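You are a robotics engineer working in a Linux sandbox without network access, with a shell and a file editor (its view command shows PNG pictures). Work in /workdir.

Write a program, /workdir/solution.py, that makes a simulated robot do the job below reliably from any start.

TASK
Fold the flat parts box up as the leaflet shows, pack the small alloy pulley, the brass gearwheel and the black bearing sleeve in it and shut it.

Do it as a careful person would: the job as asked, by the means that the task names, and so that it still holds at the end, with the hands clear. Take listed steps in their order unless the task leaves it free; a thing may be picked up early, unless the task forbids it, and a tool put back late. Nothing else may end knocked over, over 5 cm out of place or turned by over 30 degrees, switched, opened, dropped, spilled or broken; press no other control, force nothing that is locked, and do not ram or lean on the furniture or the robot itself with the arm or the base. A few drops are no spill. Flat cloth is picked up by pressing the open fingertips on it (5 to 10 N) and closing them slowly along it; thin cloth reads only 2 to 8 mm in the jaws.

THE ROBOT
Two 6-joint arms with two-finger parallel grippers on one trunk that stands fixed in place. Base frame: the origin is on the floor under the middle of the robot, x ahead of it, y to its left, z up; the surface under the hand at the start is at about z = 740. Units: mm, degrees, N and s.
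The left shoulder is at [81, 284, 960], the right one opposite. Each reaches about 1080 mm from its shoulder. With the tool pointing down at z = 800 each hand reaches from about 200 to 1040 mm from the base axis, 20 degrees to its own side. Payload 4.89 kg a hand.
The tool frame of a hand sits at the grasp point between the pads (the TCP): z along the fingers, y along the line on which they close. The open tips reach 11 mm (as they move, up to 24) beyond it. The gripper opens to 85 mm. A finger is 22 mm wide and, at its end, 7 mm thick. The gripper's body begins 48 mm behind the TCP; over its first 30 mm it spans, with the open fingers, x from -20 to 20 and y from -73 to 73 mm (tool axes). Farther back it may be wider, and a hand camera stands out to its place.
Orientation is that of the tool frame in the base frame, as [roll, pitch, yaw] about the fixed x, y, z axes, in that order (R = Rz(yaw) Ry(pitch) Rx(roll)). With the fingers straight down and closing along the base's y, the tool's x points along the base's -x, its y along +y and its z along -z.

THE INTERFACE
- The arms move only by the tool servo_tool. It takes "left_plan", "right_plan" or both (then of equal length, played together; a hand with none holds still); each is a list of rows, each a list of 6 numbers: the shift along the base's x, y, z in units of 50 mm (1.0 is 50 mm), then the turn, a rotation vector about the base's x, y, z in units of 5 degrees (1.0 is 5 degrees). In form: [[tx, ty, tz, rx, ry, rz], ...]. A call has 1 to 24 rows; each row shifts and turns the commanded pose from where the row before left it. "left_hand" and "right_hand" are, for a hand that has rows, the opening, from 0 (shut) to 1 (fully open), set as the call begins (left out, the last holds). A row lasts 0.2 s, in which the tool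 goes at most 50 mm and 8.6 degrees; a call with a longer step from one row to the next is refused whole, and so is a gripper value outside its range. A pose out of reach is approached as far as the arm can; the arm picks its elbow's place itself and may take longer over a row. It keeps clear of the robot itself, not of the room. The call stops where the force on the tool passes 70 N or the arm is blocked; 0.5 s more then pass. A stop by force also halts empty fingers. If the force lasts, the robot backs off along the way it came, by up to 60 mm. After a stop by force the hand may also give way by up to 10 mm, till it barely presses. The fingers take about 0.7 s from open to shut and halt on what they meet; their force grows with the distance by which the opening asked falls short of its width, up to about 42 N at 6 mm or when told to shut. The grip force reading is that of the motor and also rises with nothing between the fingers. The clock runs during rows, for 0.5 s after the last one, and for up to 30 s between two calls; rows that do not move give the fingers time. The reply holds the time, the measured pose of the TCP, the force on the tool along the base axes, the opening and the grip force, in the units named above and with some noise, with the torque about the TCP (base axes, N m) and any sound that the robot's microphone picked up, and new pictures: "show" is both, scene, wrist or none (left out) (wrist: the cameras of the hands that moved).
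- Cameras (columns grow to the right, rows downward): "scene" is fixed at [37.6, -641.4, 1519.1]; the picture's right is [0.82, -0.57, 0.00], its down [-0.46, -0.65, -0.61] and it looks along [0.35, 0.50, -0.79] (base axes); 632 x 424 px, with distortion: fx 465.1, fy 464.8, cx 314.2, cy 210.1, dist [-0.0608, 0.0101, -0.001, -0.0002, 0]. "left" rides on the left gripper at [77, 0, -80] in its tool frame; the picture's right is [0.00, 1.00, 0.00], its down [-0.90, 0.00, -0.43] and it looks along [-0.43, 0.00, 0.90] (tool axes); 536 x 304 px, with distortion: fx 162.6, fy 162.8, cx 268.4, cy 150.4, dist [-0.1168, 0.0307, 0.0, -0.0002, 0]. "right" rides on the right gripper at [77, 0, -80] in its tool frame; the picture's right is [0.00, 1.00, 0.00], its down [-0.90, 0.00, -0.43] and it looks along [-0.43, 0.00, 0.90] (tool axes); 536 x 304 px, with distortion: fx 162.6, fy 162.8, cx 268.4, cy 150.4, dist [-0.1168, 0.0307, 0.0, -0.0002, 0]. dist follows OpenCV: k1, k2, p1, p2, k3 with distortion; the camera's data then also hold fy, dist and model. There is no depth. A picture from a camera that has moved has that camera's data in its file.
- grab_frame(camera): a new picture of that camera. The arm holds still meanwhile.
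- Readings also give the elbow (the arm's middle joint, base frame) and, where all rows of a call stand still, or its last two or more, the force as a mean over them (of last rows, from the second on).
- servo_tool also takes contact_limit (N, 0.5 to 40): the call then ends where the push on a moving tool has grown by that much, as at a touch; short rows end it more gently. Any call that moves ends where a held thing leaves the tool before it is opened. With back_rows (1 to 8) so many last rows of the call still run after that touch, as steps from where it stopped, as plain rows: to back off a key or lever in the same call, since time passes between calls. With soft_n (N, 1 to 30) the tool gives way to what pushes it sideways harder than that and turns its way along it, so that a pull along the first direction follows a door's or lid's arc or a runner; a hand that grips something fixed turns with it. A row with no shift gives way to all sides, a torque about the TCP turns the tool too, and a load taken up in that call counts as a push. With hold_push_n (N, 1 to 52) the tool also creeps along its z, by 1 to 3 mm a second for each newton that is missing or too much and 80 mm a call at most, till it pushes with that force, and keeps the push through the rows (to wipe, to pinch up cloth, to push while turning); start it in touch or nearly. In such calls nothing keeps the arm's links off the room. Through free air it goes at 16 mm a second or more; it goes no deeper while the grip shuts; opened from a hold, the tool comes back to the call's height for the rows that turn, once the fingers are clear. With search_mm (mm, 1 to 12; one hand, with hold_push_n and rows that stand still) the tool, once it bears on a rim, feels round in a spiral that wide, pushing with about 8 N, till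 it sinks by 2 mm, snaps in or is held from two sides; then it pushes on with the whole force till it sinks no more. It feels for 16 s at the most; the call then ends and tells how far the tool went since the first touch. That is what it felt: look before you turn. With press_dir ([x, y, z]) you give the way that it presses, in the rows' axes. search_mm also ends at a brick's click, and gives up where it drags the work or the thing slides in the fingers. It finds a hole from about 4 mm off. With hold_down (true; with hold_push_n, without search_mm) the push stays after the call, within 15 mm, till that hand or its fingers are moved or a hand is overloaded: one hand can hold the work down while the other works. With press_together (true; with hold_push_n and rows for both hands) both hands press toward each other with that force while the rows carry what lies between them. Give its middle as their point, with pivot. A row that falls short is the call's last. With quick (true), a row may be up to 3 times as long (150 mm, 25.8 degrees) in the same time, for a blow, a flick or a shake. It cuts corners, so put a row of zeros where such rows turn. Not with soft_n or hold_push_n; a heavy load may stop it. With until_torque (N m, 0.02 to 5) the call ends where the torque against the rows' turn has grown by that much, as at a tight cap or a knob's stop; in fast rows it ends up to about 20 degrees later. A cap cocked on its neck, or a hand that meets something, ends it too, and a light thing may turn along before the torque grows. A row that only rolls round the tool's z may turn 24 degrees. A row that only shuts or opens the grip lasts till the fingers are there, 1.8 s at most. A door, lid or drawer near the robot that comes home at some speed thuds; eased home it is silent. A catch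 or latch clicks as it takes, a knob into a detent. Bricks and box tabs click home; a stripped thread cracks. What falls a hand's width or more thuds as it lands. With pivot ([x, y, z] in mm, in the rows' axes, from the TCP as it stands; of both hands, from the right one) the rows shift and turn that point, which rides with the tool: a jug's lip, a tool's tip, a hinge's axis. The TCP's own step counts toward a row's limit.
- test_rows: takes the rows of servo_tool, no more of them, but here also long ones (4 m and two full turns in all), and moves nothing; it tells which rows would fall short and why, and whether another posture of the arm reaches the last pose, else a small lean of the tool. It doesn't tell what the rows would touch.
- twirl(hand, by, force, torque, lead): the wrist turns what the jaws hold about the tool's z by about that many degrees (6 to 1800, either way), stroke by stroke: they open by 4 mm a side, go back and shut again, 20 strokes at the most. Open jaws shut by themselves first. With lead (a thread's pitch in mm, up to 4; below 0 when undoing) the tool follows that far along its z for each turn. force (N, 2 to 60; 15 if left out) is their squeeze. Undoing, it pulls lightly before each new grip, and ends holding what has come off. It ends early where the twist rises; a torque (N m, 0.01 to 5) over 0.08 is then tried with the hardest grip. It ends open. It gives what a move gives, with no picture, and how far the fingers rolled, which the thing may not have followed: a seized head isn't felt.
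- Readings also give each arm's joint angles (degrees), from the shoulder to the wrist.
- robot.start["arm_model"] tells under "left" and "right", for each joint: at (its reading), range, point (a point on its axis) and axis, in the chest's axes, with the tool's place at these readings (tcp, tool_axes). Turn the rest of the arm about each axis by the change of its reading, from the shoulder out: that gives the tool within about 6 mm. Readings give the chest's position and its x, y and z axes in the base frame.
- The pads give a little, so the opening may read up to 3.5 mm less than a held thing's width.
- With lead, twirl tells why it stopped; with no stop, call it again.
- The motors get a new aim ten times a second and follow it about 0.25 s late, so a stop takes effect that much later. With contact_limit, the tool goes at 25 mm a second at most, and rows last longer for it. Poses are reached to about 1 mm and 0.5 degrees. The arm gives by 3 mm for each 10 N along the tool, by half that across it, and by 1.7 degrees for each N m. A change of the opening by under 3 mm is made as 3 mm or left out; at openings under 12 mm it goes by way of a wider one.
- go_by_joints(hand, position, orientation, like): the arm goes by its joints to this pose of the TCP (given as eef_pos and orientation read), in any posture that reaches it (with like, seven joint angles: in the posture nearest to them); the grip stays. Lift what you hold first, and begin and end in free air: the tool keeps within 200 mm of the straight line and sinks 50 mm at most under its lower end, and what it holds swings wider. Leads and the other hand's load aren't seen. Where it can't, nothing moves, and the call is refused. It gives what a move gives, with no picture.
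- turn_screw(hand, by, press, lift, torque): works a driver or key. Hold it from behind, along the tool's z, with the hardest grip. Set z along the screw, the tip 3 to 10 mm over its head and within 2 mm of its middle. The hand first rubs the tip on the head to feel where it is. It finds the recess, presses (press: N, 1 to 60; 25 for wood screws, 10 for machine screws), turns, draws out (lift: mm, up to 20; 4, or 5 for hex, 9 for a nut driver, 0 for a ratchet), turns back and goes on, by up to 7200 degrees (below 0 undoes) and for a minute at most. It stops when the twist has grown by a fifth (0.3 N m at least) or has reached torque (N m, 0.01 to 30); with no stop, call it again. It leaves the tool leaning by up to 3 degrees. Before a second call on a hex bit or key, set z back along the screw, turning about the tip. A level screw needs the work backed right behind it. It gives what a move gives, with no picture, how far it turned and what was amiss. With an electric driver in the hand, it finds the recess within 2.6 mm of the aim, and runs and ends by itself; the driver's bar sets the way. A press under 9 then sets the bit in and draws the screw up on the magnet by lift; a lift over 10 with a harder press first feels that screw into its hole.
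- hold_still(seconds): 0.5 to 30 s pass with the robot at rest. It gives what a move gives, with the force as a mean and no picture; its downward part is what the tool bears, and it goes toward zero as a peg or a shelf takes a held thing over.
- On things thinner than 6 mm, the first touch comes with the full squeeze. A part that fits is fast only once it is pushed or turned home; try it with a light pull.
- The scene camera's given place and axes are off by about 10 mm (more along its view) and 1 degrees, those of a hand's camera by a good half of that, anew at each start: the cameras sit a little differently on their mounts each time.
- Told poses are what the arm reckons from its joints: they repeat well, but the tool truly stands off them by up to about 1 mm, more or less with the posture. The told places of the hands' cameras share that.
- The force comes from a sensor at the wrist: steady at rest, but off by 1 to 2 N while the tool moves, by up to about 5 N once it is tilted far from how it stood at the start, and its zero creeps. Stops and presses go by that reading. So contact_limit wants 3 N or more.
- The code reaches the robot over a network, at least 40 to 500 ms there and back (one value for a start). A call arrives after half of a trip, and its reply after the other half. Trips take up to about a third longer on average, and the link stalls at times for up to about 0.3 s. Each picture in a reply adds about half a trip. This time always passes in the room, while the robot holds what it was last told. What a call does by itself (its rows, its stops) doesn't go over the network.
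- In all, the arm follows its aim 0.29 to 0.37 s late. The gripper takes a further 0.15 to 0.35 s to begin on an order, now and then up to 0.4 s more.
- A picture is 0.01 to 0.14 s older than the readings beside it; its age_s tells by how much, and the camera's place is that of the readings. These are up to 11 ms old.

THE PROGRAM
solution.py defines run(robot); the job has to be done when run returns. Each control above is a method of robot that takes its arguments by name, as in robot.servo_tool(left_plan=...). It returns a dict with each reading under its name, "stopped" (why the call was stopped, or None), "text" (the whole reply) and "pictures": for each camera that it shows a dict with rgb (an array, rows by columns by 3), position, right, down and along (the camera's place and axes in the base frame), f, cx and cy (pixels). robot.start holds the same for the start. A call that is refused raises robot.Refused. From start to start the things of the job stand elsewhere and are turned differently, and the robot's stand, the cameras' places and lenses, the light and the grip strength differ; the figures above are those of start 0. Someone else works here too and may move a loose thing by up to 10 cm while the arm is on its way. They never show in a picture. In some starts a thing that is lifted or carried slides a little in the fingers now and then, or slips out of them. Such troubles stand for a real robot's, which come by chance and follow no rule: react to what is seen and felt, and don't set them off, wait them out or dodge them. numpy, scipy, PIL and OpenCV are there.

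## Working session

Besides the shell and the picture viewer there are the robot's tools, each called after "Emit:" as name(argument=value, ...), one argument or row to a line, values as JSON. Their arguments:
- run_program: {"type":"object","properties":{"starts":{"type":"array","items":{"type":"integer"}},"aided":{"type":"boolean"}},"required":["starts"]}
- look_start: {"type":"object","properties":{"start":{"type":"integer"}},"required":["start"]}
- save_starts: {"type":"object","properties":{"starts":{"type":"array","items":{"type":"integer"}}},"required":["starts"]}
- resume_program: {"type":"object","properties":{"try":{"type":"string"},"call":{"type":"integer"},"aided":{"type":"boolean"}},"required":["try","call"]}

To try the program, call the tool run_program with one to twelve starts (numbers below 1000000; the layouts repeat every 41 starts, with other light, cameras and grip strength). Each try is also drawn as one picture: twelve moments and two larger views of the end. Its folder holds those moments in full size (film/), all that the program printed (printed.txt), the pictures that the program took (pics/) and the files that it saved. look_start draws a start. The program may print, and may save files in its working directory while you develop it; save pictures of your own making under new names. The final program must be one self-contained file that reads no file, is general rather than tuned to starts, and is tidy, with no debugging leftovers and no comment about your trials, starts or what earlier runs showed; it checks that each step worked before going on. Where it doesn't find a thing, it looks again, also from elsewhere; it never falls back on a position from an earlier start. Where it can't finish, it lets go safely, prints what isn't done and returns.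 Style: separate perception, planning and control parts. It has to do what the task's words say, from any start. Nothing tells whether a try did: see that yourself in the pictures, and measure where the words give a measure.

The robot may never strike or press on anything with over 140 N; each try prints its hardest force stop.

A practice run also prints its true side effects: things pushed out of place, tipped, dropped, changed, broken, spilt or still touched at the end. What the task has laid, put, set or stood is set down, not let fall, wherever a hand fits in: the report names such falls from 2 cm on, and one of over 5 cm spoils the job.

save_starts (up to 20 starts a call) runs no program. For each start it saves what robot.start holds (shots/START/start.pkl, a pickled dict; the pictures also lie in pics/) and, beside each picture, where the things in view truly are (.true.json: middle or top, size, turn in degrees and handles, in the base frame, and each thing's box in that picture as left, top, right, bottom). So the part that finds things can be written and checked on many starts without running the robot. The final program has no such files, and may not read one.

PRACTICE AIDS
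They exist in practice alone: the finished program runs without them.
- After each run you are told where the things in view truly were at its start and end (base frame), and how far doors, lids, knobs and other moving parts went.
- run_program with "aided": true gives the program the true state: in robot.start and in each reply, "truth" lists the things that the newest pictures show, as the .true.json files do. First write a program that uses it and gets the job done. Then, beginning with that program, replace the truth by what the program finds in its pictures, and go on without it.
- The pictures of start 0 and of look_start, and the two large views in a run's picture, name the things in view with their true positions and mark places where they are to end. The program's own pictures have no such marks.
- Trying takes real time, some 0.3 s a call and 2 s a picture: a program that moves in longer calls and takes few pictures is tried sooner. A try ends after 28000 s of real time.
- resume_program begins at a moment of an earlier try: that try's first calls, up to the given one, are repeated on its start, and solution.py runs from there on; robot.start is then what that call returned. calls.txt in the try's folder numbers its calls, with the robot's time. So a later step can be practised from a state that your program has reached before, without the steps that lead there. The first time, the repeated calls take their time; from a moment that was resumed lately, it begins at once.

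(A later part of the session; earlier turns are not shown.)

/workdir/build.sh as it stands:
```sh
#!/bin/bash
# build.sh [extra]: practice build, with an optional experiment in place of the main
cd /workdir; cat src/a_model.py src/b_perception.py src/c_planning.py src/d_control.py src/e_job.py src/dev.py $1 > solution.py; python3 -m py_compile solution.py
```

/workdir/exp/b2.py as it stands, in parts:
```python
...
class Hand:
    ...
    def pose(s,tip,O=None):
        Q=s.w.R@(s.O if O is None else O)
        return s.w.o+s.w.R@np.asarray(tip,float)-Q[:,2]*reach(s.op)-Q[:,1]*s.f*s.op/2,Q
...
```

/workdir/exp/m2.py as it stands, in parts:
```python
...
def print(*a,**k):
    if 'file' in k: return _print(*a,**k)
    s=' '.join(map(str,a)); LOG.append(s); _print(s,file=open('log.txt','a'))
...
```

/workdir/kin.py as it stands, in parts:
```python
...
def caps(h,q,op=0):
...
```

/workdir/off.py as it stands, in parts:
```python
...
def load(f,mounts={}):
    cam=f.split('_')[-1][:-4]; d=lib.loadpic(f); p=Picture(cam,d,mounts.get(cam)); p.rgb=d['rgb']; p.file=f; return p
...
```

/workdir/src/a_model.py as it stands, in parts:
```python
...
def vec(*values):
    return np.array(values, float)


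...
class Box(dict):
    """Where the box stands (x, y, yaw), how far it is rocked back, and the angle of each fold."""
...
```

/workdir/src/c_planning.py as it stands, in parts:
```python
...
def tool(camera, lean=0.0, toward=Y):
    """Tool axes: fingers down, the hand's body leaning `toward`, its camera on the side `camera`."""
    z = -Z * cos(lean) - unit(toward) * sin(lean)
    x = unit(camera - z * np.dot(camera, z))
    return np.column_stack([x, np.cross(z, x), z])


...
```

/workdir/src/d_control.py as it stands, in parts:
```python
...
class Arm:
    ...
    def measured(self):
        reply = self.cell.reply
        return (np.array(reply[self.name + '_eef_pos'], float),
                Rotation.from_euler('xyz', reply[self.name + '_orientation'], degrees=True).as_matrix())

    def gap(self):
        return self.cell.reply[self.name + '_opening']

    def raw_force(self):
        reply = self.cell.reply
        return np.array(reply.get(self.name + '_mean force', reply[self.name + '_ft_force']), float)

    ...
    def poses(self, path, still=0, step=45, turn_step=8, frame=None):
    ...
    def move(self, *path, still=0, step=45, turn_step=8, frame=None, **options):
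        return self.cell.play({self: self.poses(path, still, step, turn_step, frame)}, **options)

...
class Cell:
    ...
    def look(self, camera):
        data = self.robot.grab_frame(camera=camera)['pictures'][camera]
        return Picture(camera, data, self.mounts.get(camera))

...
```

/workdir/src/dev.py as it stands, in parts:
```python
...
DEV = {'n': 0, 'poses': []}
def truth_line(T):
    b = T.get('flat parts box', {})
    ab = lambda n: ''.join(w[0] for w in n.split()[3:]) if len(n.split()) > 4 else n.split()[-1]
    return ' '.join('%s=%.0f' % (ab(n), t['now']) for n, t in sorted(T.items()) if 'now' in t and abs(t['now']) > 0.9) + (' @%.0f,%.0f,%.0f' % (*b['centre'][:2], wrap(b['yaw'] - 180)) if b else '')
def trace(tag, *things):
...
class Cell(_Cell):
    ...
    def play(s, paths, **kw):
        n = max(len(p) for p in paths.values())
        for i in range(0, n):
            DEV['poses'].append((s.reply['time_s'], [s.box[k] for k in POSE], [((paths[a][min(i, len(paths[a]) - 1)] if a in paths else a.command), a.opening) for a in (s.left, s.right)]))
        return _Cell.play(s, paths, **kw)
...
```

Emit:
run_program(
  starts=[1,6,20,32],
  aided=true,
)

```text
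start 1: the program ran to its end; ended at 833 s after 374 calls; force stops 0; side effects: none; picture: runs/053_start1/film.png
truly, at the start (base frame, mm): flat parts box middle [430.0, -211.0, 741.0], turned 179.0 degrees; small alloy pulley middle [574.0, 94.0, 748.0], turned -22.0 degrees; flat parts box inside top [430.0, -212.0, 743.0], turned 179.0 degrees; brass gearwheel middle [469.0, 100.0, 748.0], turned 33.0 degrees; black bearing sleeve middle [558.0, 176.0, 748.0], turned -41.0 degrees; flat parts box left back ear middle [546.0, -326.0, 741.0], turned to 0.0 degrees (shut 90.0, open 0.0); flat parts box left side middle [549.0, -213.0, 741.0], turned to 0.0 degrees (shut 90.0, open 0.0); leaflet middle [789.0, -98.0, 873.0], turned -84.0 degrees; flat parts box left lid wing middle [533.0, -438.0, 741.0], turned to 0.0 degrees (shut 90.0, open 0.0); flat parts box back wall middle [428.0, -324.0, 741.0], turned to -0.0 degrees (shut 90.0, open 0.0); flat parts box left front ear middle [551.0, -101.0, 741.0], turned to -0.0 degrees (shut 90.0, open 0.0); flat parts box lid middle [426.0, -432.0, 741.0], turned to 0.0 degrees (shut 90.0, open 0.0); flat parts box front wall middle [433.0, -97.0, 741.0], turned to -0.0 degrees (shut 90.0, open 0.0); flat parts box wall top middle [434.0, -67.0, 741.0], turned to -0.0 degrees (shut 90.0, open 0.0); flat parts box inner wall middle [434.0, -38.0, 741.0], turned to -0.0 degrees (shut 90.0, open 0.0); flat parts box right back ear middle [310.0, -321.0, 741.0], turned to 0.0 degrees (shut 90.0, open 0.0)
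truly, at the end (base frame, mm): flat parts box middle [440.0, -253.0, 741.0], turned -177.0 degrees; small alloy pulley middle [480.0, -267.0, 751.0], turned -15.0 degrees; flat parts box inside top [440.0, -255.0, 743.0], turned -177.0 degrees; brass gearwheel middle [401.0, -272.0, 751.0], turned 33.0 degrees; black bearing sleeve middle [437.0, -218.0, 751.0], turned -131.0 degrees; flat parts box left back ear middle [507.0, -333.0, 768.0], turned to 89.7 degrees (shut 90.0, open 0.0); flat parts box back wall middle [445.0, -341.0, 768.0], turned to 87.7 degrees (shut 90.0, open 0.0); flat parts box right back ear middle [383.0, -340.0, 768.0], turned to 89.7 degrees (shut 90.0, open 0.0); flat parts box lid middle [440.0, -260.0, 792.0], turned to 93.7 degrees (shut 90.0, open 0.0); flat parts box left lid wing middle [525.0, -253.0, 772.0], turned to 95.6 degrees (shut 90.0, open 0.0); flat parts box left side middle [532.0, -248.0, 768.0], turned to 89.5 degrees (shut 90.0, open 0.0); flat parts box right lid wing middle [356.0, -262.0, 772.0], turned to 96.3 degrees (shut 90.0, open 0.0)
truly, parts that move: flat parts box left back ear turns from 90 (shut) to 0 (open) degrees: 0 at the start, -54.4 to 149.5 on the way, 89.7 at the end; flat parts box left side turns from 90 (shut) to 0 (open) degrees: 0 at the start, 0 to 153.7 on the way, 89.5 at the end; flat parts box left lid wing turns from 90 (shut) to 0 (open) degrees: 0 at the start, 0 to 163.4 on the way, 95.6 at the end; flat parts box back wall turns from 90 (shut) to 0 (open) degrees: -0 at the start, -0 to 90.5 on the way, 87.7 at the end; flat parts box left front ear turns from 90 (shut) to 0 (open) degrees: -0 at the start, -54.5 to 142 on the way, 89.6 at the end; flat parts box lid turns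 from 90 (shut) to 0 (open) degrees: 0 at the start, -1.2 to 93.7 on the way, 93.7 at the end; flat parts box front wall turns from 90 (shut) to 0 (open) degrees: -0 at the start, -0.1 to 90.7 on the way, 89.5 at the end; flat parts box wall top turns from 90 (shut) to 0 (open) degrees: -0 at the start, -0.2 to 85.8 on the way, 80.8 at the end
825 look x=440.3 y=-254.0 yaw=3.1 lid=90.4 agree 0.90 n 171 
      TRUE bw=88 fw=90 iw=98 lbe=90 lfe=90 llw=96 ls=89 lid=94 lf=86 rbe=90 rfe=90 rlw=96 rs=90 wt=81 @440,-253,3
The box is folded, packed and shut.

start 6: the program ran to its end; ended at 435 s after 196 calls; force stops 0; side effects: none; picture: runs/053_start6/film.png
truly, at the start (base frame, mm): flat parts box middle [569.0, -245.0, 741.0], turned 149.0 degrees; small alloy pulley middle [657.0, 0.0, 748.0], turned 169.0 degrees; flat parts box inside top [568.0, -246.0, 743.0], turned 149.0 degrees; brass gearwheel middle [635.0, 90.0, 748.0], turned -3.0 degrees; black bearing sleeve middle [489.0, 120.0, 748.0], turned 115.0 degrees; flat parts box left back ear middle [611.0, -402.0, 741.0], turned to 0.0 degrees (shut 90.0, open 0.0); flat parts box left side middle [670.0, -306.0, 741.0], turned to 0.0 degrees (shut 90.0, open 0.0); flat parts box left lid wing middle [544.0, -493.0, 741.0], turned to 0.0 degrees (shut 90.0, open 0.0); flat parts box back wall middle [510.0, -341.0, 741.0], turned to -0.0 degrees (shut 90.0, open 0.0); flat parts box left front ear middle [728.0, -210.0, 741.0], turned to -0.0 degrees (shut 90.0, open 0.0); flat parts box lid middle [453.0, -434.0, 741.0], turned to 0.0 degrees (shut 90.0, open 0.0); leaflet middle [860.0, -161.0, 873.0], turned -97.0 degrees; flat parts box front wall middle [628.0, -148.0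, 741.0], turned to -0.0 degrees (shut 90.0, open 0.0); flat parts box wall top middle [643.0, -123.0, 741.0], turned to -0.0 degrees (shut 90.0, open 0.0); flat parts box lid flap middle [400.0, -522.0, 741.0], turned to 0.0 degrees (shut 90.0, open 0.0); flat parts box right back ear middle [409.0, -279.0, 741.0], turned to 0.0 degrees (shut 90.0, open 0.0)
truly, at the end (base frame, mm): flat parts box middle [501.0, -261.0, 741.0], turned -179.0 degrees; small alloy pulley middle [657.0, 0.0, 748.0], turned 169.0 degrees; flat parts box inside top [501.0, -262.0, 743.0], turned -179.0 degrees; brass gearwheel middle [635.0, 90.0, 748.0], turned -3.0 degrees; black bearing sleeve middle [489.0, 120.0, 748.0], turned 115.0 degrees; flat parts box wall top middle [500.0, -177.0, 795.0], turned to 85.7 degrees (shut 90.0, open 0.0); flat parts box inner wall middle [500.0, -181.0, 769.0], turned to 93.5 degrees (shut 90.0, open 0.0); flat parts box front wall middle [500.0, -174.0, 768.0], turned to 89.5 degrees (shut 90.0, open 0.0); flat parts box left front ear middle [562.0, -177.0, 768.0], turned to 89.6 degrees (shut 90.0, open 0.0); flat parts box right front ear middle [437.0, -178.0, 768.0], turned to 89.6 degrees (shut 90.0, open 0.0); flat parts box left side middle [592.0, -260.0, 768.0], turned to 89.1 degrees (shut 90.0, open 0.0); flat parts box right side middle [409.0, -262.0, 768.0], turned to 89.1 degrees (shut 90.0, open 0.0); flat parts box back wall middle [502.0, -374.0, 742.0], turned to 0.0 degrees (shut 90.0, open 0.0); flat parts box left back ear middle [603.0, -370.0, 768.0], turned to -19.5 degrees (shut 90.0, open 0.0); flat parts box right back ear middle [393.0, -369.0, 768.0], turned to -35.2 degrees (shut 90.0, open 0.0); flat parts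 box lid flap middle [504.0, -585.0, 742.0], turned to 0.0 degrees (shut 90.0, open 0.0)
truly, parts that move: flat parts box left back ear turns from 90 (shut) to 0 (open) degrees: 0 at the start, -44.8 to 0.1 on the way, -19.5 at the end; flat parts box left side turns from 90 (shut) to 0 (open) degrees: 0 at the start, 0 to 151.1 on the way, 89.1 at the end; flat parts box left lid wing turns from 90 (shut) to 0 (open) degrees: 0 at the start, 0 to 0.3 on the way, 0.3 at the end; flat parts box back wall turns from 90 (shut) to 0 (open) degrees: -0 at the start, -0 to 0.3 on the way, 0 at the end; flat parts box left front ear turns from 90 (shut) to 0 (open) degrees: -0 at the start, -44.8 to 142.8 on the way, 89.6 at the end; flat parts box lid turns from 90 (shut) to 0 (open) degrees: 0 at the start, -0.4 to 0 on the way, -0.1 at the end; flat parts box front wall turns from 90 (shut) to 0 (open) degrees: -0 at the start, -0.1 to 90.6 on the way, 89.5 at the end; flat parts box wall top turns from 90 (shut) to 0 (open) degrees: -0 at the start, -0.2 to 87.3 on the way, 85.7 at the end
Stopped: the left arm cannot reach that far. Not done: folding and locking the front wall; folding the back ears in; folding the back wall up; folding the lid's wings and tuck; packing the pulley, the
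   TEXT ['left hand out of reach, approached as far as the arm can: row 2 (row 2: joint 3 at its end (1 is at the shoulder); short by 19.0 mm and 0.0 degrees)']
The left hand could not be taken clear: the left arm cannot reach that far.

start 20: the program ran to its end; ended at 301 s after 134 calls; force stops 2, the hardest at 86 N; side effects: parts box inner is still touched; picture: runs/053_start20/film.png
truly, at the start (base frame, mm): flat parts box middle [419.0, -178.0, 741.0], turned -170.0 degrees; small alloy pulley middle [357.0, 42.0, 748.0], turned -171.0 degrees; flat parts box inside top [419.0, -180.0, 743.0], turned -170.0 degrees; brass gearwheel middle [447.0, 124.0, 748.0], turned -168.0 degrees; black bearing sleeve middle [565.0, 145.0, 748.0], turned 105.0 degrees; leaflet middle [745.0, -273.0, 873.0], turned -88.0 degrees; flat parts box left back ear middle [554.0, -270.0, 741.0], turned to 0.0 degrees (shut 90.0, open 0.0); flat parts box left lid wing middle [562.0, -382.0, 741.0], turned to 0.0 degrees (shut 90.0, open 0.0); flat parts box left side middle [535.0, -159.0, 741.0], turned to 0.0 degrees (shut 90.0, open 0.0); flat parts box back wall middle [438.0, -290.0, 741.0], turned to -0.0 degrees (shut 90.0, open 0.0); flat parts box lid middle [456.0, -396.0, 741.0], turned to 0.0 degrees (shut 90.0, open 0.0); flat parts box left front ear middle [517.0, -48.0, 741.0], turned to -0.0 degrees (shut 90.0, open 0.0); flat parts box inner wall middle [390.0, -8.0, 741.0], turned to -0.0 degrees (shut 90.0, open 0.0); flat parts box lid flap middle [473.0, -498.0, 741.0], turned to 0.0 degrees (shut 90.0, open 0.0); flat parts box wall top middle [395.0, -37.0, 741.0], turned to -0.0 degrees (shut 90.0, open 0.0); flat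 parts box right lid wing middle [350.0, -418.0, 741.0], turned to 0.0 degrees (shut 90.0, open 0.0)
truly, at the end (base frame, mm): flat parts box middle [449.0, -246.0, 742.0], turned -175.0 degrees; small alloy pulley middle [357.0, 42.0, 748.0], turned -171.0 degrees; flat parts box inside top [449.0, -247.0, 743.0], turned -175.0 degrees; brass gearwheel middle [447.0, 124.0, 748.0], turned -168.0 degrees; black bearing sleeve middle [565.0, 145.0, 748.0], turned 105.0 degrees; flat parts box inner wall middle [438.0, -136.0, 806.0], turned to 79.9 degrees (shut 90.0, open 0.0); flat parts box wall top middle [437.0, -122.0, 784.0], turned to 1.1 degrees (shut 90.0, open 0.0); flat parts box left front ear middle [503.0, -154.0, 769.0], turned to 85.6 degrees (shut 90.0, open 0.0); flat parts box front wall middle [439.0, -142.0, 761.0], turned to 48.3 degrees (shut 90.0, open 0.0); flat parts box right front ear middle [379.0, -168.0, 767.0], turned to 88.4 degrees (shut 90.0, open 0.0); flat parts box left side middle [540.0, -237.0, 768.0], turned to 88.3 degrees (shut 90.0, open 0.0); flat parts box right side middle [358.0, -254.0, 768.0], turned to 91.7 degrees (shut 90.0, open 0.0); flat parts box back wall middle [459.0, -358.0, 742.0], turned to -0.0 degrees (shut 90.0, open 0.0); flat parts box left back ear middle [562.0, -346.0, 768.0], turned to -22.1 degrees (shut 90.0, open 0.0); flat parts box right back ear middle [351.0, -362.0, 769.0], turned to -36.3 degrees (shut 90.0, open 0.0); flat parts box lid flap middle [480.0, -569.0, 742.0], turned to 0.2 degrees (shut 90.0, open 0.0)
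truly, parts that move: flat parts box left back ear turns from 90 (shut) to 0 (open) degrees: 0 at the start, -50.8 to 0.1 on the way, -22.1 at the end; flat parts box left lid wing turns from 90 (shut) to 0 (open) degrees: 0 at the start, 0 to 0.1 on the way, 0.1 at the end; flat parts box left side turns from 90 (shut) to 0 (open) degrees: 0 at the start, 0 to 152.7 on the way, 88.3 at the end; flat parts box back wall turns from 90 (shut) to 0 (open) degrees: -0 at the start, -0 to 4.2 on the way, -0 at the end; flat parts box lid turns from 90 (shut) to 0 (open) degrees: 0 at the start, -0.5 to 0.3 on the way, 0 at the end; flat parts box left front ear turns from 90 (shut) to 0 (open) degrees: -0 at the start, -50.8 to 143.5 on the way, 85.6 at the end; flat parts box inner wall turns from 90 (shut) to 0 (open) degrees: -0 at the start, -0 to 126.9 on the way, 79.9 at the end; flat parts box lid flap turns from 90 (shut) to 0 (open) degrees: 0 at the start, -0.1 to 0.2 on the way, 0.2 at the end
The left hand could not be taken clear: stopped in row 3 (right hand): the force on the tool passed its limit at 78 N (the readings are from after the stop); the commanded pose is now the measured one
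   TEXT ['stops so far: 2, the hardest at 86 N']
   TEXT ['stops so far: 2, the hardest at 86 N']

start 32: the program ran to its end; ended at 54 s after 28 calls; force stops 1, the hardest at 70 N; side effects: none; picture: runs/053_start32/film.png
truly, at the start (base frame, mm): flat parts box middle [358.0, -180.0, 741.0], turned 177.0 degrees; small alloy pulley middle [324.0, 80.0, 748.0], turned -139.0 degrees; flat parts box inside top [358.0, -182.0, 743.0], turned 177.0 degrees; brass gearwheel middle [497.0, 204.0, 748.0], turned 135.0 degrees; black bearing sleeve middle [440.0, 102.0, 748.0], turned -25.0 degrees; leaflet middle [706.0, -177.0, 873.0], turned -83.0 degrees; flat parts box left back ear middle [470.0, -299.0, 741.0], turned to 0.0 degrees (shut 90.0, open 0.0); flat parts box left side middle [476.0, -187.0, 741.0], turned to 0.0 degrees (shut 90.0, open 0.0); flat parts box left lid wing middle [454.0, -410.0, 741.0], turned to 0.0 degrees (shut 90.0, open 0.0); flat parts box back wall middle [352.0, -294.0, 741.0], turned to -0.0 degrees (shut 90.0, open 0.0); flat parts box left front ear middle [482.0, -74.0, 741.0], turned to -0.0 degrees (shut 90.0, open 0.0); flat parts box lid middle [347.0, -401.0, 741.0], turned to 0.0 degrees (shut 90.0, open 0.0); flat parts box front wall middle [364.0, -67.0, 741.0], turned to -0.0 degrees (shut 90.0, open 0.0); flat parts box wall top middle [366.0, -38.0, 741.0], turned to -0.0 degrees (shut 90.0, open 0.0); flat parts box lid flap middle [341.0, -505.0, 741.0], turned to 0.0 degrees (shut 90.0, open 0.0); flat parts box right back ear middle [234.0, -287.0, 741.0], turned to 0.0 degrees (shut 90.0, open 0.0)
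truly, at the end (base frame, mm): flat parts box middle [374.0, -198.0, 742.0], turned 179.0 degrees; small alloy pulley middle [324.0, 80.0, 748.0], turned -139.0 degrees; flat parts box inside top [374.0, -199.0, 743.0], turned 179.0 degrees; brass gearwheel middle [497.0, 204.0, 748.0], turned 135.0 degrees; black bearing sleeve middle [440.0, 102.0, 748.0], turned -25.0 degrees; flat parts box lid flap middle [366.0, -522.0, 742.0], turned to -0.0 degrees (shut 90.0, open 0.0); flat parts box left lid wing middle [476.0, -425.0, 742.0], turned to 0.1 degrees (shut 90.0, open 0.0); flat parts box lid middle [368.0, -419.0, 742.0], turned to 0.0 degrees (shut 90.0, open 0.0); flat parts box left back ear middle [489.0, -313.0, 742.0], turned to 0.1 degrees (shut 90.0, open 0.0); flat parts box right lid wing middle [261.0, -420.0, 742.0], turned to 0.1 degrees (shut 90.0, open 0.0); flat parts box back wall middle [371.0, -311.0, 741.0], turned to -0.0 degrees (shut 90.0, open 0.0)
truly, parts that move: flat parts box left back ear turns from 90 (shut) to 0 (open) degrees: 0 at the start, 0 to 0.1 on the way, 0.1 at the end; flat parts box left side turns from 90 (shut) to 0 (open) degrees: 0 at the start, 0 to 0.1 on the way, 0.1 at the end; flat parts box left lid wing turns from 90 (shut) to 0 (open) degrees: 0 at the start, 0 to 0.1 on the way, 0.1 at the end; flat parts box back wall turns from 90 (shut) to 0 (open) degrees: -0 at the start, -0 to -0 on the way, -0 at the end; flat parts box left front ear turns from 90 (shut) to 0 (open) degrees: -0 at the start, -0 to -0 on the way, 0 at the end; flat parts box lid turns from 90 (shut) to 0 (open) degrees: 0 at the start, 0 to 0 on the way, 0 at the end; flat parts box front wall turns from 90 (shut) to 0 (open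) degrees: -0 at the start, -0 to -0 on the way, 0 at the end; flat parts box wall top turns from 90 (shut) to 0 (open) degrees: -0 at the start, -0.1 to -0 on the way, -0.1 at the end
   TEXT ['stops so far: 1, the hardest at 70 N']
   TEXT ['stops so far: 1, the hardest at 70 N']
   TEXT ['stops so far: 1, the hardest at 70 N']
```

```bash
cd /workdir; cat > lg.sh <<'E'
#!/bin/bash
# lg.sh RUNPREFIX [from] [to]: compact log between robot times
awk -v a=${2:-0} -v b=${3:-99999} '/^[0-9]+ /{t=$1} t>=a && t<=b' /workdir/runs/$1/log.txt | sed 's/array//g; s/  */ /g; s/; the commanded pose.*//' | grep -v "TEXT \['stops so far[^']*'\]" | cut -c1-230
E
chmod +x lg.sh; for s in 6:380 20:215 32:0; do echo "== ${s%:*}"; ./lg.sh 053_start${s%:*} ${s#*:}; done
```

```text
== 6
383 close l tip [ 0.6 89.9 35.7] F [-0.2 0.3 1.3] op 43.2
385 close l tip [ 0.5 89.4 33.4] F [ 0.5 -0.8 2.6] op 35.6
387 close l tip [ 0.9 89.2 32.6] F [-1. -2.2 7.8] op 28.1
389 close l tip [ 0.9 87.1 33.1] F [-2. -9.7 10.9] op 20.5
391 close l tip [ 0.9 87.3 29.7] F [ -0.5 -11.6 8.3] op 15.7
 TEXT ['stopped in row 8 (left hand): the held thing left the tool
396 leaned l tip [ 0.5 82.1 32.1] F [ 0.7 -6. 0.2] op 11.9
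398 press l tip [-0. 82.5 29.6] F [-0.7 -5.7 0.9] op 11.9
400 press l tip [ 1.4 81.6 27.4] F [-7.3 1.3 5.3] op 11.9
401 press l tip [ 1.5 81.3 26.5] F [-7.6 2.9 11.5] op 12.4
403 press l tip [ 2. 80.9 25.7] F [-13.9 9.2 17.2] op 12.7
408 press l tip [ 1.7 82.8 25.2] F [-5.4 2.7 16.2] op 9.2
409 press l tip [ 1.7 82.8 25.1] F [-7.9 5.4 21.9] op 9.2
411 press l tip [ 1.8 82.8 25.1] F [-8.3 5.4 29. ] op 9.2
412 press l tip [ 1.9 82.7 24.9] F [-8.1 4.6 36.2] op 9.2
414 press l tip [ 2.1 82.7 24.8] F [-7.5 3.6 44. ] op 9.2
416 press l tip [ 2.2 82.8 24.4] F [-8. 3. 52.] op 9.2
417 press l tip [ 2.3 82.8 23.9] F [-8.7 3.4 57.3] op 9.7
 TEXT ['heard: click, click']
419 press l tip [ 2.2 82.9 23.3] F [-7.4 1.7 59.3] op 9.7
 TEXT ['left hand out of reach, approached as far as the arm can: row 1 (row 1: the arm is stretched; short by 30.0 mm and 2.0 degrees)']
Stopped: the left arm cannot reach that far. Not done: folding and locking the front wall; folding the back ears in; folding the back wall up; folding the lid's wings and tuck; packing the pulley, the gearwheel and the sleeve; shu
 TEXT ['left hand out of reach, approached as far as the arm can: row 2 (row 2: joint 3 at its end (1 is at the shoulder); short by 19.0 mm and 0.0 degrees)']
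The left hand could not be taken clear: the left arm cannot reach that far.
== 20
215 table l tip [ -0.3 205.6 -0.4] F [-0.2 1.3 5.2] op 85.6
219 edge l tip [ -0.4 196.6 -0.2] F [-0.5 12.5 6.2] op 85.6
226 top l tip [ -0.4 167.6 46.9] F [ 0. 9.8 10.2] op 85.6
238 wall up l tip [-0.2 74. 78.4] F [0.5 2. 1.8] op 0.0
240 bend l tip [-0.1 67.6 71.1] F [0.2 1.8 5.9] op 0.0
241 bend l tip [-0.2 64.3 61. ] F [-0.1 4.3 8.2] op 0.0
243 bend l tip [ 0. 62.6 55.3] F [-0.3 3.8 16.1] op 0.0
256 close l tip [ 0.2 100.8 34.2] F [-0.5 17.6 2. ] op 53.1
258 close l tip [ 0.2 100.3 34.5] F [-0.7 12.1 5.4] op 49.7
260 close l tip [ 0.2 99.7 34.9] F [-2.3 1.7 9.3] op 48.8
262 close l tip [ 0.3 97.7 36.1] F [-0.8 -9.8 8.8] op 48.8
264 close l tip [ 0.3 98.2 36.2] F [ 0.4 -20.4 11.3] op 48.8
268 leaned l tip [-3.2 76.6 40.2] F [-22.1 -11.2 18.6] op 49.2
272 press l tip [-2.3 76.9 40.4] F [-19.6 -10.2 19.6] op 49.2
274 press l tip [-2. 76.9 40.4] F [-20.1 -7.2 27.1] op 49.2
275 press l tip [-1.8 76.9 40.2] F [-21.7 -6.2 35.5] op 49.2
277 press l tip [-1.6 76.7 40.2] F [-20.9 -7.4 43.6] op 49.2
279 press l tip [-1.4 76.5 39.8] F [-22.5 -6.7 51.9] op 49.2
280 press l tip [-1.2 76.5 38.9] F [-24. -5.8 57.5] op 49.7
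282 press l tip [-0.9 76.3 38.4] F [-25.4 -8. 58.1] op 49.2
284 press l tip [-0.8 76.6 37.5] F [-24.6 -8.8 60.6] op 49.2
 TEXT ['stops so far: 1, the hardest at 86 N', 'stopped in row 3 (right hand): the force on the tool passed its limit at 86 N (the readings are from after the stop)
Stopped: stopped in row 3 (right hand): the force on the tool passed its limit at 86 N (the readings are from after the stop)
 TEXT ['stops so far: 2, the hardest at 86 N', 'stopped in row 3 (right hand): the force on the tool passed its limit at 78 N (the readings are from after the stop)
The left hand could not be taken clear: stopped in row 3 (right hand): the force on the tool passed its limit at 78 N (the readings are from after the stop)
== 32
29 survey x=358.9 y=-180.1 yaw=-2.9 agree 0.57 n 912 [ -2.4 9.5 -13.1 0.6 0.7 1.1] [-7.2 -1.2 -7. -0.1 0.3 -0.1]
 TRUE @358,-180,-3
29 workplace [ 425. -260. 8.] 66.3 0.9
40 look x=359.0 y=-180.1 yaw=-3.0 agree 0.73 n 122 
 TRUE @358,-180,-3
44 touch l tip [ 1. 172.6 2.8] F [ 0.1 -0.3 0.1] op 0.0 r tip [ 0.8 -325.2 6.1] F [0.5 0.2 1. ] op 0.0
 TEXT ['stops so far: 1, the hardest at 70 N', 'stopped in row 10 (right hand): the force on the tool passed its limit at 70 N (the readings are from after the stop)
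Stopped: stopped in row 10 (right hand): the force on the tool passed its limit at 70 N (the readings are from after the stop)
```

```bash
cd /workdir; tail -12 runs/053_start32/calls.txt; python3 - <<'E'
import pickle,numpy as np,kin
np.set_printoptions(precision=1,suppress=True,linewidth=200)
P=pickle.load(open('runs/053_start32/poses.pkl','rb'))
q=None
for t,b,arms in P:
    (p,R),op=arms[1]
    qq,ok=kin.ik('right',p,R,q); q=qq; C=kin.caps('right',q,0)
    if 43<t<46: print(round(t),p,R[:,2],q,round(kin.gap({'w1':C['w1']},{'base':C['base']})[0]-40),arms[0][0][0])
E
./lg.sh 053_start20 0 215 | grep -v "table\|edge\| top"; ./lg.sh 053_start1 0 200 | grep -A1 "survey\|workplace\|slid"
```

```text
17 28.6 s servo_tool
18 36.4 s servo_tool
19 39.5 s servo_tool
20 39.6 s grab_frame
21 39.8 s grab_frame
22 42.0 s servo_tool
23 43.7 s servo_tool
24 46.2 s servo_tool
25 47.7 s servo_tool
26 49.5 s servo_tool
27 51.0 s servo_tool
28 53.7 s servo_tool
44 [ 349.4 -505.2  769.3] [-0.3  0.  -1. ] [-35.7   9.7 144.7 141.6  98.1 -32.1] 101 [368.6  -7.8 766.8]
44 [ 349.4 -505.2  769.3] [-0.3  0.  -1. ] [-35.7   9.7 144.7 141.6  98.1 -32.1] 101 [368.6  -7.8 766.8]
44 [ 349.4 -505.2  769.3] [-0.3  0.  -1. ] [-35.7   9.7 144.7 141.6  98.1 -32.1] 101 [368.6  -7.8 766.8]
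44 [ 349.4 -505.2  769.3] [-0.3  0.  -1. ] [-35.7   9.7 144.7 141.6  98.1 -32.1] 101 [368.6  -7.8 766.8]
44 [ 349.4 -505.2  769.3] [-0.3  0.  -1. ] [-35.7   9.7 144.7 141.6  98.1 -32.1] 101 [368.6  -7.8 766.8]
44 [ 364.2 -513.3  769.3] [-0.3  0.  -1. ] [-35.2  11.5 142.3 140.9  98.3 -32.7] 118 [373.9 -15.6 766.8]
44 [ 379.  -521.3  769.3] [-0.3  0.  -1. ] [-34.8  13.1 139.8 140.2  98.4 -33.3] 135 [379.2 -23.5 766.8]
44 [ 393.8 -529.2  769.3] [-0.3 -0.  -1. ] [-34.3  14.8 137.3 139.4  98.5 -33.9] 151 [384.6 -31.5 766.8]
44 [ 408.6 -537.   769.3] [-0.3 -0.  -1. ] [-33.9  16.3 134.8 138.6  98.7 -34.6] 168 [389.9 -39.5 766.8]
44 [ 423.4 -544.6  769.3] [-0.3 -0.  -1. ] [-33.5  17.9 132.3 137.8  98.8 -35.3] 184 [395.2 -47.6 766.8]
44 [ 438.2 -552.1  769.3] [-0.3 -0.  -1. ] [-33.1  19.4 129.8 136.9  99.  -36. ] 200 [400.5 -55.8 766.8]
44 [ 453.  -559.5  769.3] [-0.3 -0.  -1. ] [-32.8  20.9 127.2 136.   99.1 -36.7] 216 [405.9 -64.  766.8]
44 [ 467.8 -566.8  769.3] [-0.3 -0.  -1. ] [-32.4  22.4 124.7 135.   99.3 -37.5] 233 [411.2 -72.3 766.8]
44 [ 482.5 -574.   769.3] [-0.3 -0.  -1. ] [-32.1  23.9 122.1 134.1  99.5 -38.2] 249 [416.5 -80.6 766.8]
44 [ 497.2 -581.   769.3] [-0.3 -0.  -1. ] [-31.8  25.4 119.5 133.1  99.6 -39. ] 264 [421.9 -89.  766.8]
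44 [ 495.2 -581.   769.3] [-0.3 -0.  -1. ] [-31.9  25.2 119.8 133.2  99.6 -39.1] 262 [419.9 -89.  766.8]
44 [ 493.2 -581.   769.3] [-0.3 -0.  -1. ] [-32.   25.  120.2 133.4  99.7 -39.2] 261 [417.9 -89.  766.8]
44 [ 491.2 -581.   769.3] [-0.3 -0.  -1. ] [-32.2  24.9 120.5 133.6  99.7 -39.4] 259 [415.9 -89.  766.8]
44 [ 489.2 -581.   769.3] [-0.3 -0.  -1. ] [-32.3  24.7 120.8 133.7  99.7 -39.5] 257 [413.9 -89.  766.8]
44 [ 487.2 -581.   769.3] [-0.3 -0.  -1. ] [-32.4  24.5 121.1 133.9  99.7 -39.6] 255 [411.9 -89.  766.8]
44 [ 485.2 -581.   769.3] [-0.3 -0.  -1. ] [-32.5  24.3 121.4 134.1  99.8 -39.7] 253 [409.9 -89.  766.8]
44 [ 483.2 -581.   769.3] [-0.3 -0.  -1. ] [-32.7  24.2 121.8 134.2  99.8 -39.9] 251 [407.9 -89.  766.8]
44 [ 481.2 -581.   769.3] [-0.3 -0.  -1. ] [-32.8  24.  122.1 134.4  99.8 -40. ] 249 [405.9 -89.  766.8]
44 [ 479.2 -581.   769.3] [-0.3 -0.  -1. ] [-32.9  23.8 122.4 134.6  99.8 -40.1] 247 [403.9 -89.  766.8]
44 [ 477.2 -581.   769.3] [-0.3 -0.  -1. ] [-33.   23.6 122.7 134.7  99.9 -40.2] 245 [401.9 -89.  766.8]
30 survey x=418.6 y=-178.4 yaw=9.5 agree 0.71 n 1288 [-1.5 3. -0.4 -1.1 0.3 -0.6] [ 3.5 6.6 2.9 0.1 -0.4 -0. ]
 TRUE @419,-178,10
30 workplace [ 445. -260. 5.] 80.8 0.0
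41 look x=419.6 y=-177.6 yaw=9.5 agree 0.97 n 142 
 TRUE @419,-178,10
46 touch l tip [ 0.4 171.2 3.1] F [0.1 0.1 0.6] op 0.0 r tip [ 0.5 -324.5 2.3] F [ 0.6 -0.3 0.2] op 0.0
52 slid l tip [27.2 85.8 2.8] F [-1.6 3.8 12.4] op 0.0 r tip [ -12.1 -407.7 1.8] F [ 1.4 4.9 11. ] op 0.0
89 survey x=443.9 y=-247.4 yaw=5.9 agree 0.72 n 1424 [-1.1 3.8 -0.5 -0.9 0.3 -0.6] [ 3.4 6.6 2.9 0.1 -0.4 0. ]
 TRUE @444,-247,6
89 workplace [ 445. -260. 5.] 0.2 0.0
106 held r tip [ 1.3 -15.8 8.1] F [-0.6 1.1 46.3] op 0.0
111 look x=444.3 y=-247.5 yaw=5.8 agree 0.96 n 147 
 TRUE @444,-247,6
135 over l tip [-60.3 39.4 23.5] F [-16.7 2.6 18.8] op 0.0
145 look x=444.7 y=-247.4 yaw=5.6 near side=92.3 agree 0.82 n 129 
 TRUE rbe=-36 rfe=-36 rs=92 @445,-247,6
169 over l tip [61. 39.8 25.2] F [ 9.3 2.5 15.9] op 0.0
179 look x=444.2 y=-247.8 yaw=5.9 far side=88.8 agree 0.70 n 112 
 TRUE lbe=-24 lfe=-24 ls=88 rbe=-36 rfe=-36 rs=92 @444,-248,6
193 look x=444.6 y=-247.5 yaw=6.0 far side=85.6 agree 0.86 n 126 
 TRUE lbe=-24 lfe=82 ls=85 rbe=-36 rfe=-36 rs=92 @444,-248,6
205 look x=444.0 y=-247.5 yaw=5.9 near side=87.5 agree 0.95 n 137 
 TRUE lbe=-24 lfe=82 ls=85 rbe=-36 rfe=81 rs=87 @444,-248,6
31 survey x=430.0 y=-210.5 yaw=-1.3 agree 0.82 n 1361 [ 2.3 -4. 6.3 0.1 0.1 1.1] [ 6.1 2.8 4.5 -0.3 0.2 -0. ]
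 TRUE @430,-211,-1
31 workplace [ 445. -260. 5.] 4.2 0.0
42 look x=430.9 y=-210.2 yaw=-1.4 agree 0.81 n 135 
--
53 slid l tip [ -1.8 122. 2.4] F [ 0.8 5. 11.9] op 0.0 r tip [ 49.7 -371.3 2.2] F [-3.4 3.1 9.5] op 0.0
90 survey x=443.1 y=-252.5 yaw=3.9 agree 0.74 n 1463 [ 3.7 -2.3 6.3 0.3 -0.1 1.2] [ 6. 3.4 4.3 -0.1 0.2 0. ]
 TRUE @444,-253,4
90 workplace [ 445. -260. 5.] 0.1 0.0
109 held r tip [ -0.1 -15.6 8.2] F [-1.5 -0.6 43.5] op 0.0
```

```bash
cd /workdir; cat > exp/s1.py <<'E'
def run(robot):
    cell=Cell(robot); cell.box=Box(x=358.9,y=-180.1,yaw=-2.9); L,R=cell.left,cell.right
    L.opening=R.opening=0
    for k in range(8):
        if k==0: P={a:[a.command]*5 for a in (L,R)}
        else: P={L:[(L.command[0]+vec(5.3,-7.9,0)*j/2,L.command[1]) for j in (1,2)],R:[(R.command[0]+vec(14.8,-8,0)*j/2,R.command[1]) for j in (1,2)]}
        try: cell.play(P,hold_push_n=12)
        except Trouble as e: print(e); break
        print(k,L.measured()[0],L.raw_force(),R.measured()[0],R.command[0],R.raw_force(),cell.reply['right_moment'],cell.reply['right_orientation'])
        if k==0: print(cell.reply['text'][-600:])
        for a in (L,R): a.command=(np.r_[a.command[0][:2],a.measured()[0][2]],a.command[1])
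    cell.look('right'); print(truth_line(DEV['truth']))
E
./build.sh exp/s1.py
```

```text
(no output)
```

Emit:
resume_program(
  try="053_start32",
  call=23,
  aided=true,
)

```text
start 32: the program ran to its end; ended at 54 s after 9 calls; force stops 0; side effects: parts box inner is still touched; parts box flap is still touched; picture: runs/054_start32/film.png
truly, at the start (base frame, mm): flat parts box middle [358.0, -180.0, 741.0], turned 177.0 degrees; small alloy pulley middle [324.0, 80.0, 748.0], turned -139.0 degrees; flat parts box inside top [358.0, -182.0, 743.0], turned 177.0 degrees; brass gearwheel middle [497.0, 204.0, 748.0], turned 135.0 degrees; black bearing sleeve middle [440.0, 102.0, 748.0], turned -25.0 degrees; leaflet middle [706.0, -177.0, 873.0], turned -83.0 degrees; flat parts box left back ear middle [470.0, -299.0, 741.0], turned to 0.0 degrees (shut 90.0, open 0.0); flat parts box left side middle [476.0, -187.0, 741.0], turned to 0.0 degrees (shut 90.0, open 0.0); flat parts box left lid wing middle [454.0, -410.0, 741.0], turned to 0.0 degrees (shut 90.0, open 0.0); flat parts box back wall middle [352.0, -294.0, 741.0], turned to -0.0 degrees (shut 90.0, open 0.0); flat parts box left front ear middle [482.0, -74.0, 741.0], turned to -0.0 degrees (shut 90.0, open 0.0); flat parts box lid middle [347.0, -401.0, 741.0], turned to 0.0 degrees (shut 90.0, open 0.0); flat parts box front wall middle [364.0, -67.0, 741.0], turned to -0.0 degrees (shut 90.0, open 0.0); flat parts box wall top middle [366.0, -38.0, 741.0], turned to -0.0 degrees (shut 90.0, open 0.0); flat parts box lid flap middle [341.0, -505.0, 741.0], turned to 0.0 degrees (shut 90.0, open 0.0); flat parts box right back ear middle [234.0, -287.0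, 741.0], turned to 0.0 degrees (shut 90.0, open 0.0)
truly, at the end (base frame, mm): flat parts box middle [411.0, -231.0, 742.0], turned -177.0 degrees; small alloy pulley middle [324.0, 80.0, 748.0], turned -139.0 degrees; flat parts box inside top [411.0, -233.0, 743.0], turned -177.0 degrees; brass gearwheel middle [497.0, 204.0, 748.0], turned 135.0 degrees; black bearing sleeve middle [440.0, 102.0, 748.0], turned -25.0 degrees; flat parts box inner wall middle [401.0, -59.0, 741.0], turned to 0.1 degrees (shut 90.0, open 0.0); flat parts box lid flap middle [430.0, -556.0, 741.0], turned to -0.1 degrees (shut 90.0, open 0.0); flat parts box wall top middle [402.0, -89.0, 741.0], turned to -0.1 degrees (shut 90.0, open 0.0); flat parts box front wall middle [404.0, -118.0, 741.0], turned to -0.0 degrees (shut 90.0, open 0.0); flat parts box lid middle [424.0, -452.0, 741.0], turned to -0.0 degrees (shut 90.0, open 0.0); flat parts box left front ear middle [522.0, -112.0, 742.0], turned to 0.0 degrees (shut 90.0, open 0.0); flat parts box right front ear middle [286.0, -126.0, 742.0], turned to 0.0 degrees (shut 90.0, open 0.0); flat parts box left lid wing middle [531.0, -450.0, 741.0], turned to 0.1 degrees (shut 90.0, open 0.0); flat parts box right lid wing middle [316.0, -462.0, 742.0], turned to 0.1 degrees (shut 90.0, open 0.0); flat parts box left side middle [529.0, -225.0, 742.0], turned to 0.0 degrees (shut 90.0, open 0.0); flat parts box right side middle [293.0, -238.0, 742.0], turned to 0.0 degrees (shut 90.0, open 0.0)
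truly, parts that move: flat parts box left back ear turns from 90 (shut) to 0 (open) degrees: 0 at the start, 0 to 0 on the way, 0 at the end; flat parts box left side turns from 90 (shut) to 0 (open) degrees: 0 at the start, 0 to 0 on the way, 0 at the end; flat parts box left lid wing turns from 90 (shut) to 0 (open) degrees: 0 at the start, 0 to 0.1 on the way, 0.1 at the end; flat parts box back wall turns from 90 (shut) to 0 (open) degrees: -0 at the start, -0 to -0 on the way, -0 at the end; flat parts box left front ear turns from 90 (shut) to 0 (open) degrees: -0 at the start, -0 to -0 on the way, 0 at the end; flat parts box lid turns from 90 (shut) to 0 (open) degrees: 0 at the start, 0 to 0 on the way, -0 at the end; flat parts box front wall turns from 90 (shut) to 0 (open) degrees: -0 at the start, -0 to -0 on the way, -0 at the end; flat parts box wall top turns from 90 (shut) to 0 (open) degrees: -0 at the start, -0.2 to -0 on the way, -0.1 at the end
0 [368.7  -8.2 766.7] [-2.4  1.6 11.1] [ 349.1 -505.3  768.8] [ 349.3 -505.3  769.3] [ 0.9  0.1 10.2] [-0.03, -0.05, 0.03] [-180.0, -15.0, 177.3]
ow: [207.0, 289.1, 1337.0]
right_eef_pos: [349.1, -505.3, 768.8]
right_orientation: [-180.0, -15.0, 177.3]
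right_ft_force: [1.3, 0.0, 12.0]
right_mean force: [0.89, 0.07, 10.19]
right_moment: [-0.03, -0.05, 0.03]
right_opening: 0.0
right_finger_force: 28.0
right_joint angles: [-35.8, 9.9, 0.0, 144.9, 142.1, 98.1, -32.2]
right_elbow: [123.1, -456.9, 1379.0]
left joints allow a turn about the tool's z of: [210.0, -130.0]
right joints allow a turn about the tool's z of: [200.0, -140.0]
chest position: [-0.2, 0.1, 960.0]
chest axes: [[1.0, 0.0, 0.0003], [0.0, 1.0, -0.0002], [-0.0003, 0.0002, 1.0]]
1 [373.8 -15.3 766.7] [-2.4  4.2 13.7] [ 361.  -511.9  768.5] [ 364.1 -513.3  768.8] [-7.8  4.1 19.7] [0.03, 0.15, 0.02] [179.7, -15.6, 177.4]
2 [378.4 -22.7 766.7] [-4.   3.8 13.7] [ 375.7 -519.7  768.4] [ 378.9 -521.3  768.5] [-7.5  4.2 19.9] [0.17, 0.11, 0.03] [179.7, -15.5, 177.5]
3 [383.6 -31.  766.6] [-3.1  4.7 13. ] [ 390.6 -527.9  768.4] [ 393.7 -529.3  768.4] [-7.2  5.4 20.1] [0.07, 0.12, 0.05] [179.7, -15.5, 177.5]
4 [389.3 -38.5 766.6] [-4.   3.  13.2] [ 405.  -536.   768.6] [ 408.5 -537.3  768.4] [-7.5  5.4 19.9] [0.09, 0.22, 0.06] [179.7, -15.6, 177.5]
5 [394.8 -46.9 766.8] [-3.1  2.5 13.4] [ 420.2 -543.9  768.4] [ 423.3 -545.3  768.6] [-7.8  5.4 18.8] [0.12, 0.08, 0.04] [179.6, -15.6, 177.5]
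6 [399.9 -54.7 766.6] [-2.3  4.1 13.7] [ 434.8 -551.9  768.5] [ 438.1 -553.3  768.4] [-7.8  5.  19.3] [0.08, 0.14, 0.07] [179.7, -15.6, 177.5]
7 [405.2 -62.5 766.5] [-3.8  3.6 12.4] [ 449.6 -559.8  768.5] [ 452.9 -561.3  768.5] [-7.7  3.7 19.1] [0.09, 0.1, 0.04] [179.8, -15.5, 177.4]
 @411,-231,3
```

```bash
cd /workdir; awk '$2>204 && $2<248' runs/053_start20/calls.txt | tr '\n' ';'; echo; for s in 1 6; do ./lg.sh 053_start$s 0 400 | grep -B8 -A5 "wall up" | grep -v "table\|edge"; done; ./lg.sh 053_start6 0 400 | grep "side=\|over\|workpl\|survey"; cat > exp/s2.py <<'E'
def st(cell,tag):
    cell.look('left'); cell.look('right'); trace(tag,cell.left,truth_line(DEV.pop('truth')))
def run(robot):
    cell=Cell(robot); cell.box=Box(x=444.0,y=-247.5,yaw=5.9); L,R=cell.left,cell.right
    L.opening=R.opening=0; st(cell,'up')
    for y,z in [(72,74),(69,69),(67,63),(65,58),(64,53),(64,48)]:
        L.move((vec(0,y,z),tool(-X)),step=8,still=2); st(cell,(y,z))
E
./build.sh exp/s2.py
```

```text
91 205.3 s servo_tool;92 205.5 s grab_frame;93 206.9 s hold_still;94 210.2 s servo_tool;95 211.3 s servo_tool;96 213.3 s servo_tool;97 215.3 s servo_tool;98 216.4 s servo_tool;99 219.1 s servo_tool;100 220.7 s servo_tool;101 225.8 s servo_tool;102 226.8 s servo_tool;103 229.4 s servo_tool;104 235.0 s servo_tool;105 237.9 s servo_tool;106 239.6 s servo_tool;107 241.3 s servo_tool;108 242.9 s servo_tool;109 246.6 s hold_still;
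 TRUE lbe=-26 lfe=-26 ls=89 rbe=-35 rfe=-35 rs=91 @443,-253,4
198 look x=443.4 y=-252.6 yaw=4.3 far side=86.7 agree 0.82 n 129 
 TRUE lbe=-26 lfe=81 ls=86 rbe=-35 rfe=-35 rs=91 @443,-253,4
210 look x=443.1 y=-252.5 yaw=4.0 near side=87.8 agree 0.93 n 142 
 TRUE lbe=-26 lfe=81 ls=86 rbe=-35 rfe=83 rs=87 @443,-253,4
231 top l tip [ -0.5 166.8 47. ] F [-1. 8.2 9.3] op 85.5
242 wall up l tip [-0.7 74.2 78.7] F [0.2 1.7 2.5] op 0.0
244 bend l tip [-1. 67.5 71.3] F [-1. 1.8 5.3] op 0.0
246 bend l tip [-0.8 64.1 61.5] F [-1.3 3. 7.6] op 0.0
247 bend l tip [-0.1 62. 51.4] F [-0.1 0.3 7.6] op 0.0
249 bend l tip [-0.1 62.5 47.4] F [-1. -2.4 15.3] op 0.0
250 bend l tip [-0.2 62.7 46.3] F [-0.9 -8.1 19.3] op 0.0
 TRUE lbe=-20 lfe=-20 ls=88 rbe=-35 rfe=-35 rs=92 @501,-261,1
318 look x=502.5 y=-260.0 yaw=0.8 far front ear=65.0 far side=85.4 agree 0.80 n 131 
 TRUE lbe=-20 lfe=82 ls=84 rbe=-35 rfe=-35 rs=92 @501,-261,1
331 look x=501.9 y=-259.8 yaw=0.6 near side=88.8 agree 0.83 n 135 
 TRUE lbe=-20 lfe=82 ls=84 rbe=-35 rfe=81 rs=87 @501,-261,1
351 top l tip [ -0.6 167. 46.9] F [-0.4 8.8 9.6] op 85.6
363 wall up l tip [-0.4 75. 79.3] F [-1. 1.6 2.1] op 0.0
365 bend l tip [ 0.2 68.4 71.6] F [-1. 1.9 5.8] op 0.0
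366 bend l tip [ 0.1 65. 61.6] F [-1.3 1.8 7.7] op 0.0
368 bend l tip [ 1.1 63.1 52.7] F [-0.7 0.3 8.5] op 0.0
370 bend l tip [ 1.2 63.5 49.3] F [-1.8 -1.7 18.6] op 0.0
383 close l tip [ 0.6 89.9 35.7] F [-0.2 0.3 1.3] op 43.2
32 survey x=569.2 y=-244.1 yaw=-31.5 agree 0.81 n 1576 [ 1.1 -6.1 5.7 -0.1 0.2 0.3] [ 5.6 -1.2 7. -0.1 0. -0.2]
32 workplace [ 495. -260. 2.] 304.9 4.3
93 survey x=520.4 y=-255.8 yaw=-6.0 agree 0.90 n 1650 [ 1.6 -5.6 5.3 -0. 0.2 0.2] [ 5.6 -1.7 7.2 -0.2 0. -0.1]
93 workplace [ 495. -260. 2.] 12.5 4.3
151 survey x=508.3 y=-259.7 yaw=-0.7 agree 0.95 n 1645 [ 1.5 -5.3 5.3 0. 0.2 0.2] [ 5.7 -1.2 7.1 -0.1 -0. -0.1]
151 workplace [ 495. -260. 2.] 7.3 4.3
210 survey x=502.2 y=-259.9 yaw=0.6 agree 0.84 n 1644 [ 1.7 -4.9 5.5 0.1 0.2 0.2] [ 5.2 -1.4 7. -0.2 0. -0.1]
210 workplace [ 495. -260. 2.] 5.8 4.3
260 over l tip [-59.2 39.2 24. ] F [-15.3 4.8 19. ] op 0.0
270 look x=502.8 y=-260.2 yaw=0.5 near side=92.6 agree 0.83 n 143 
294 over l tip [60.5 39.8 25.9] F [ 9. 3.8 15.4] op 0.0
304 look x=502.3 y=-260.0 yaw=0.8 far side=95.7 agree 0.68 n 104 
318 look x=502.5 y=-260.0 yaw=0.8 far front ear=65.0 far side=85.4 agree 0.80 n 131 
331 look x=501.9 y=-259.8 yaw=0.6 near side=88.8 agree 0.83 n 135 
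```

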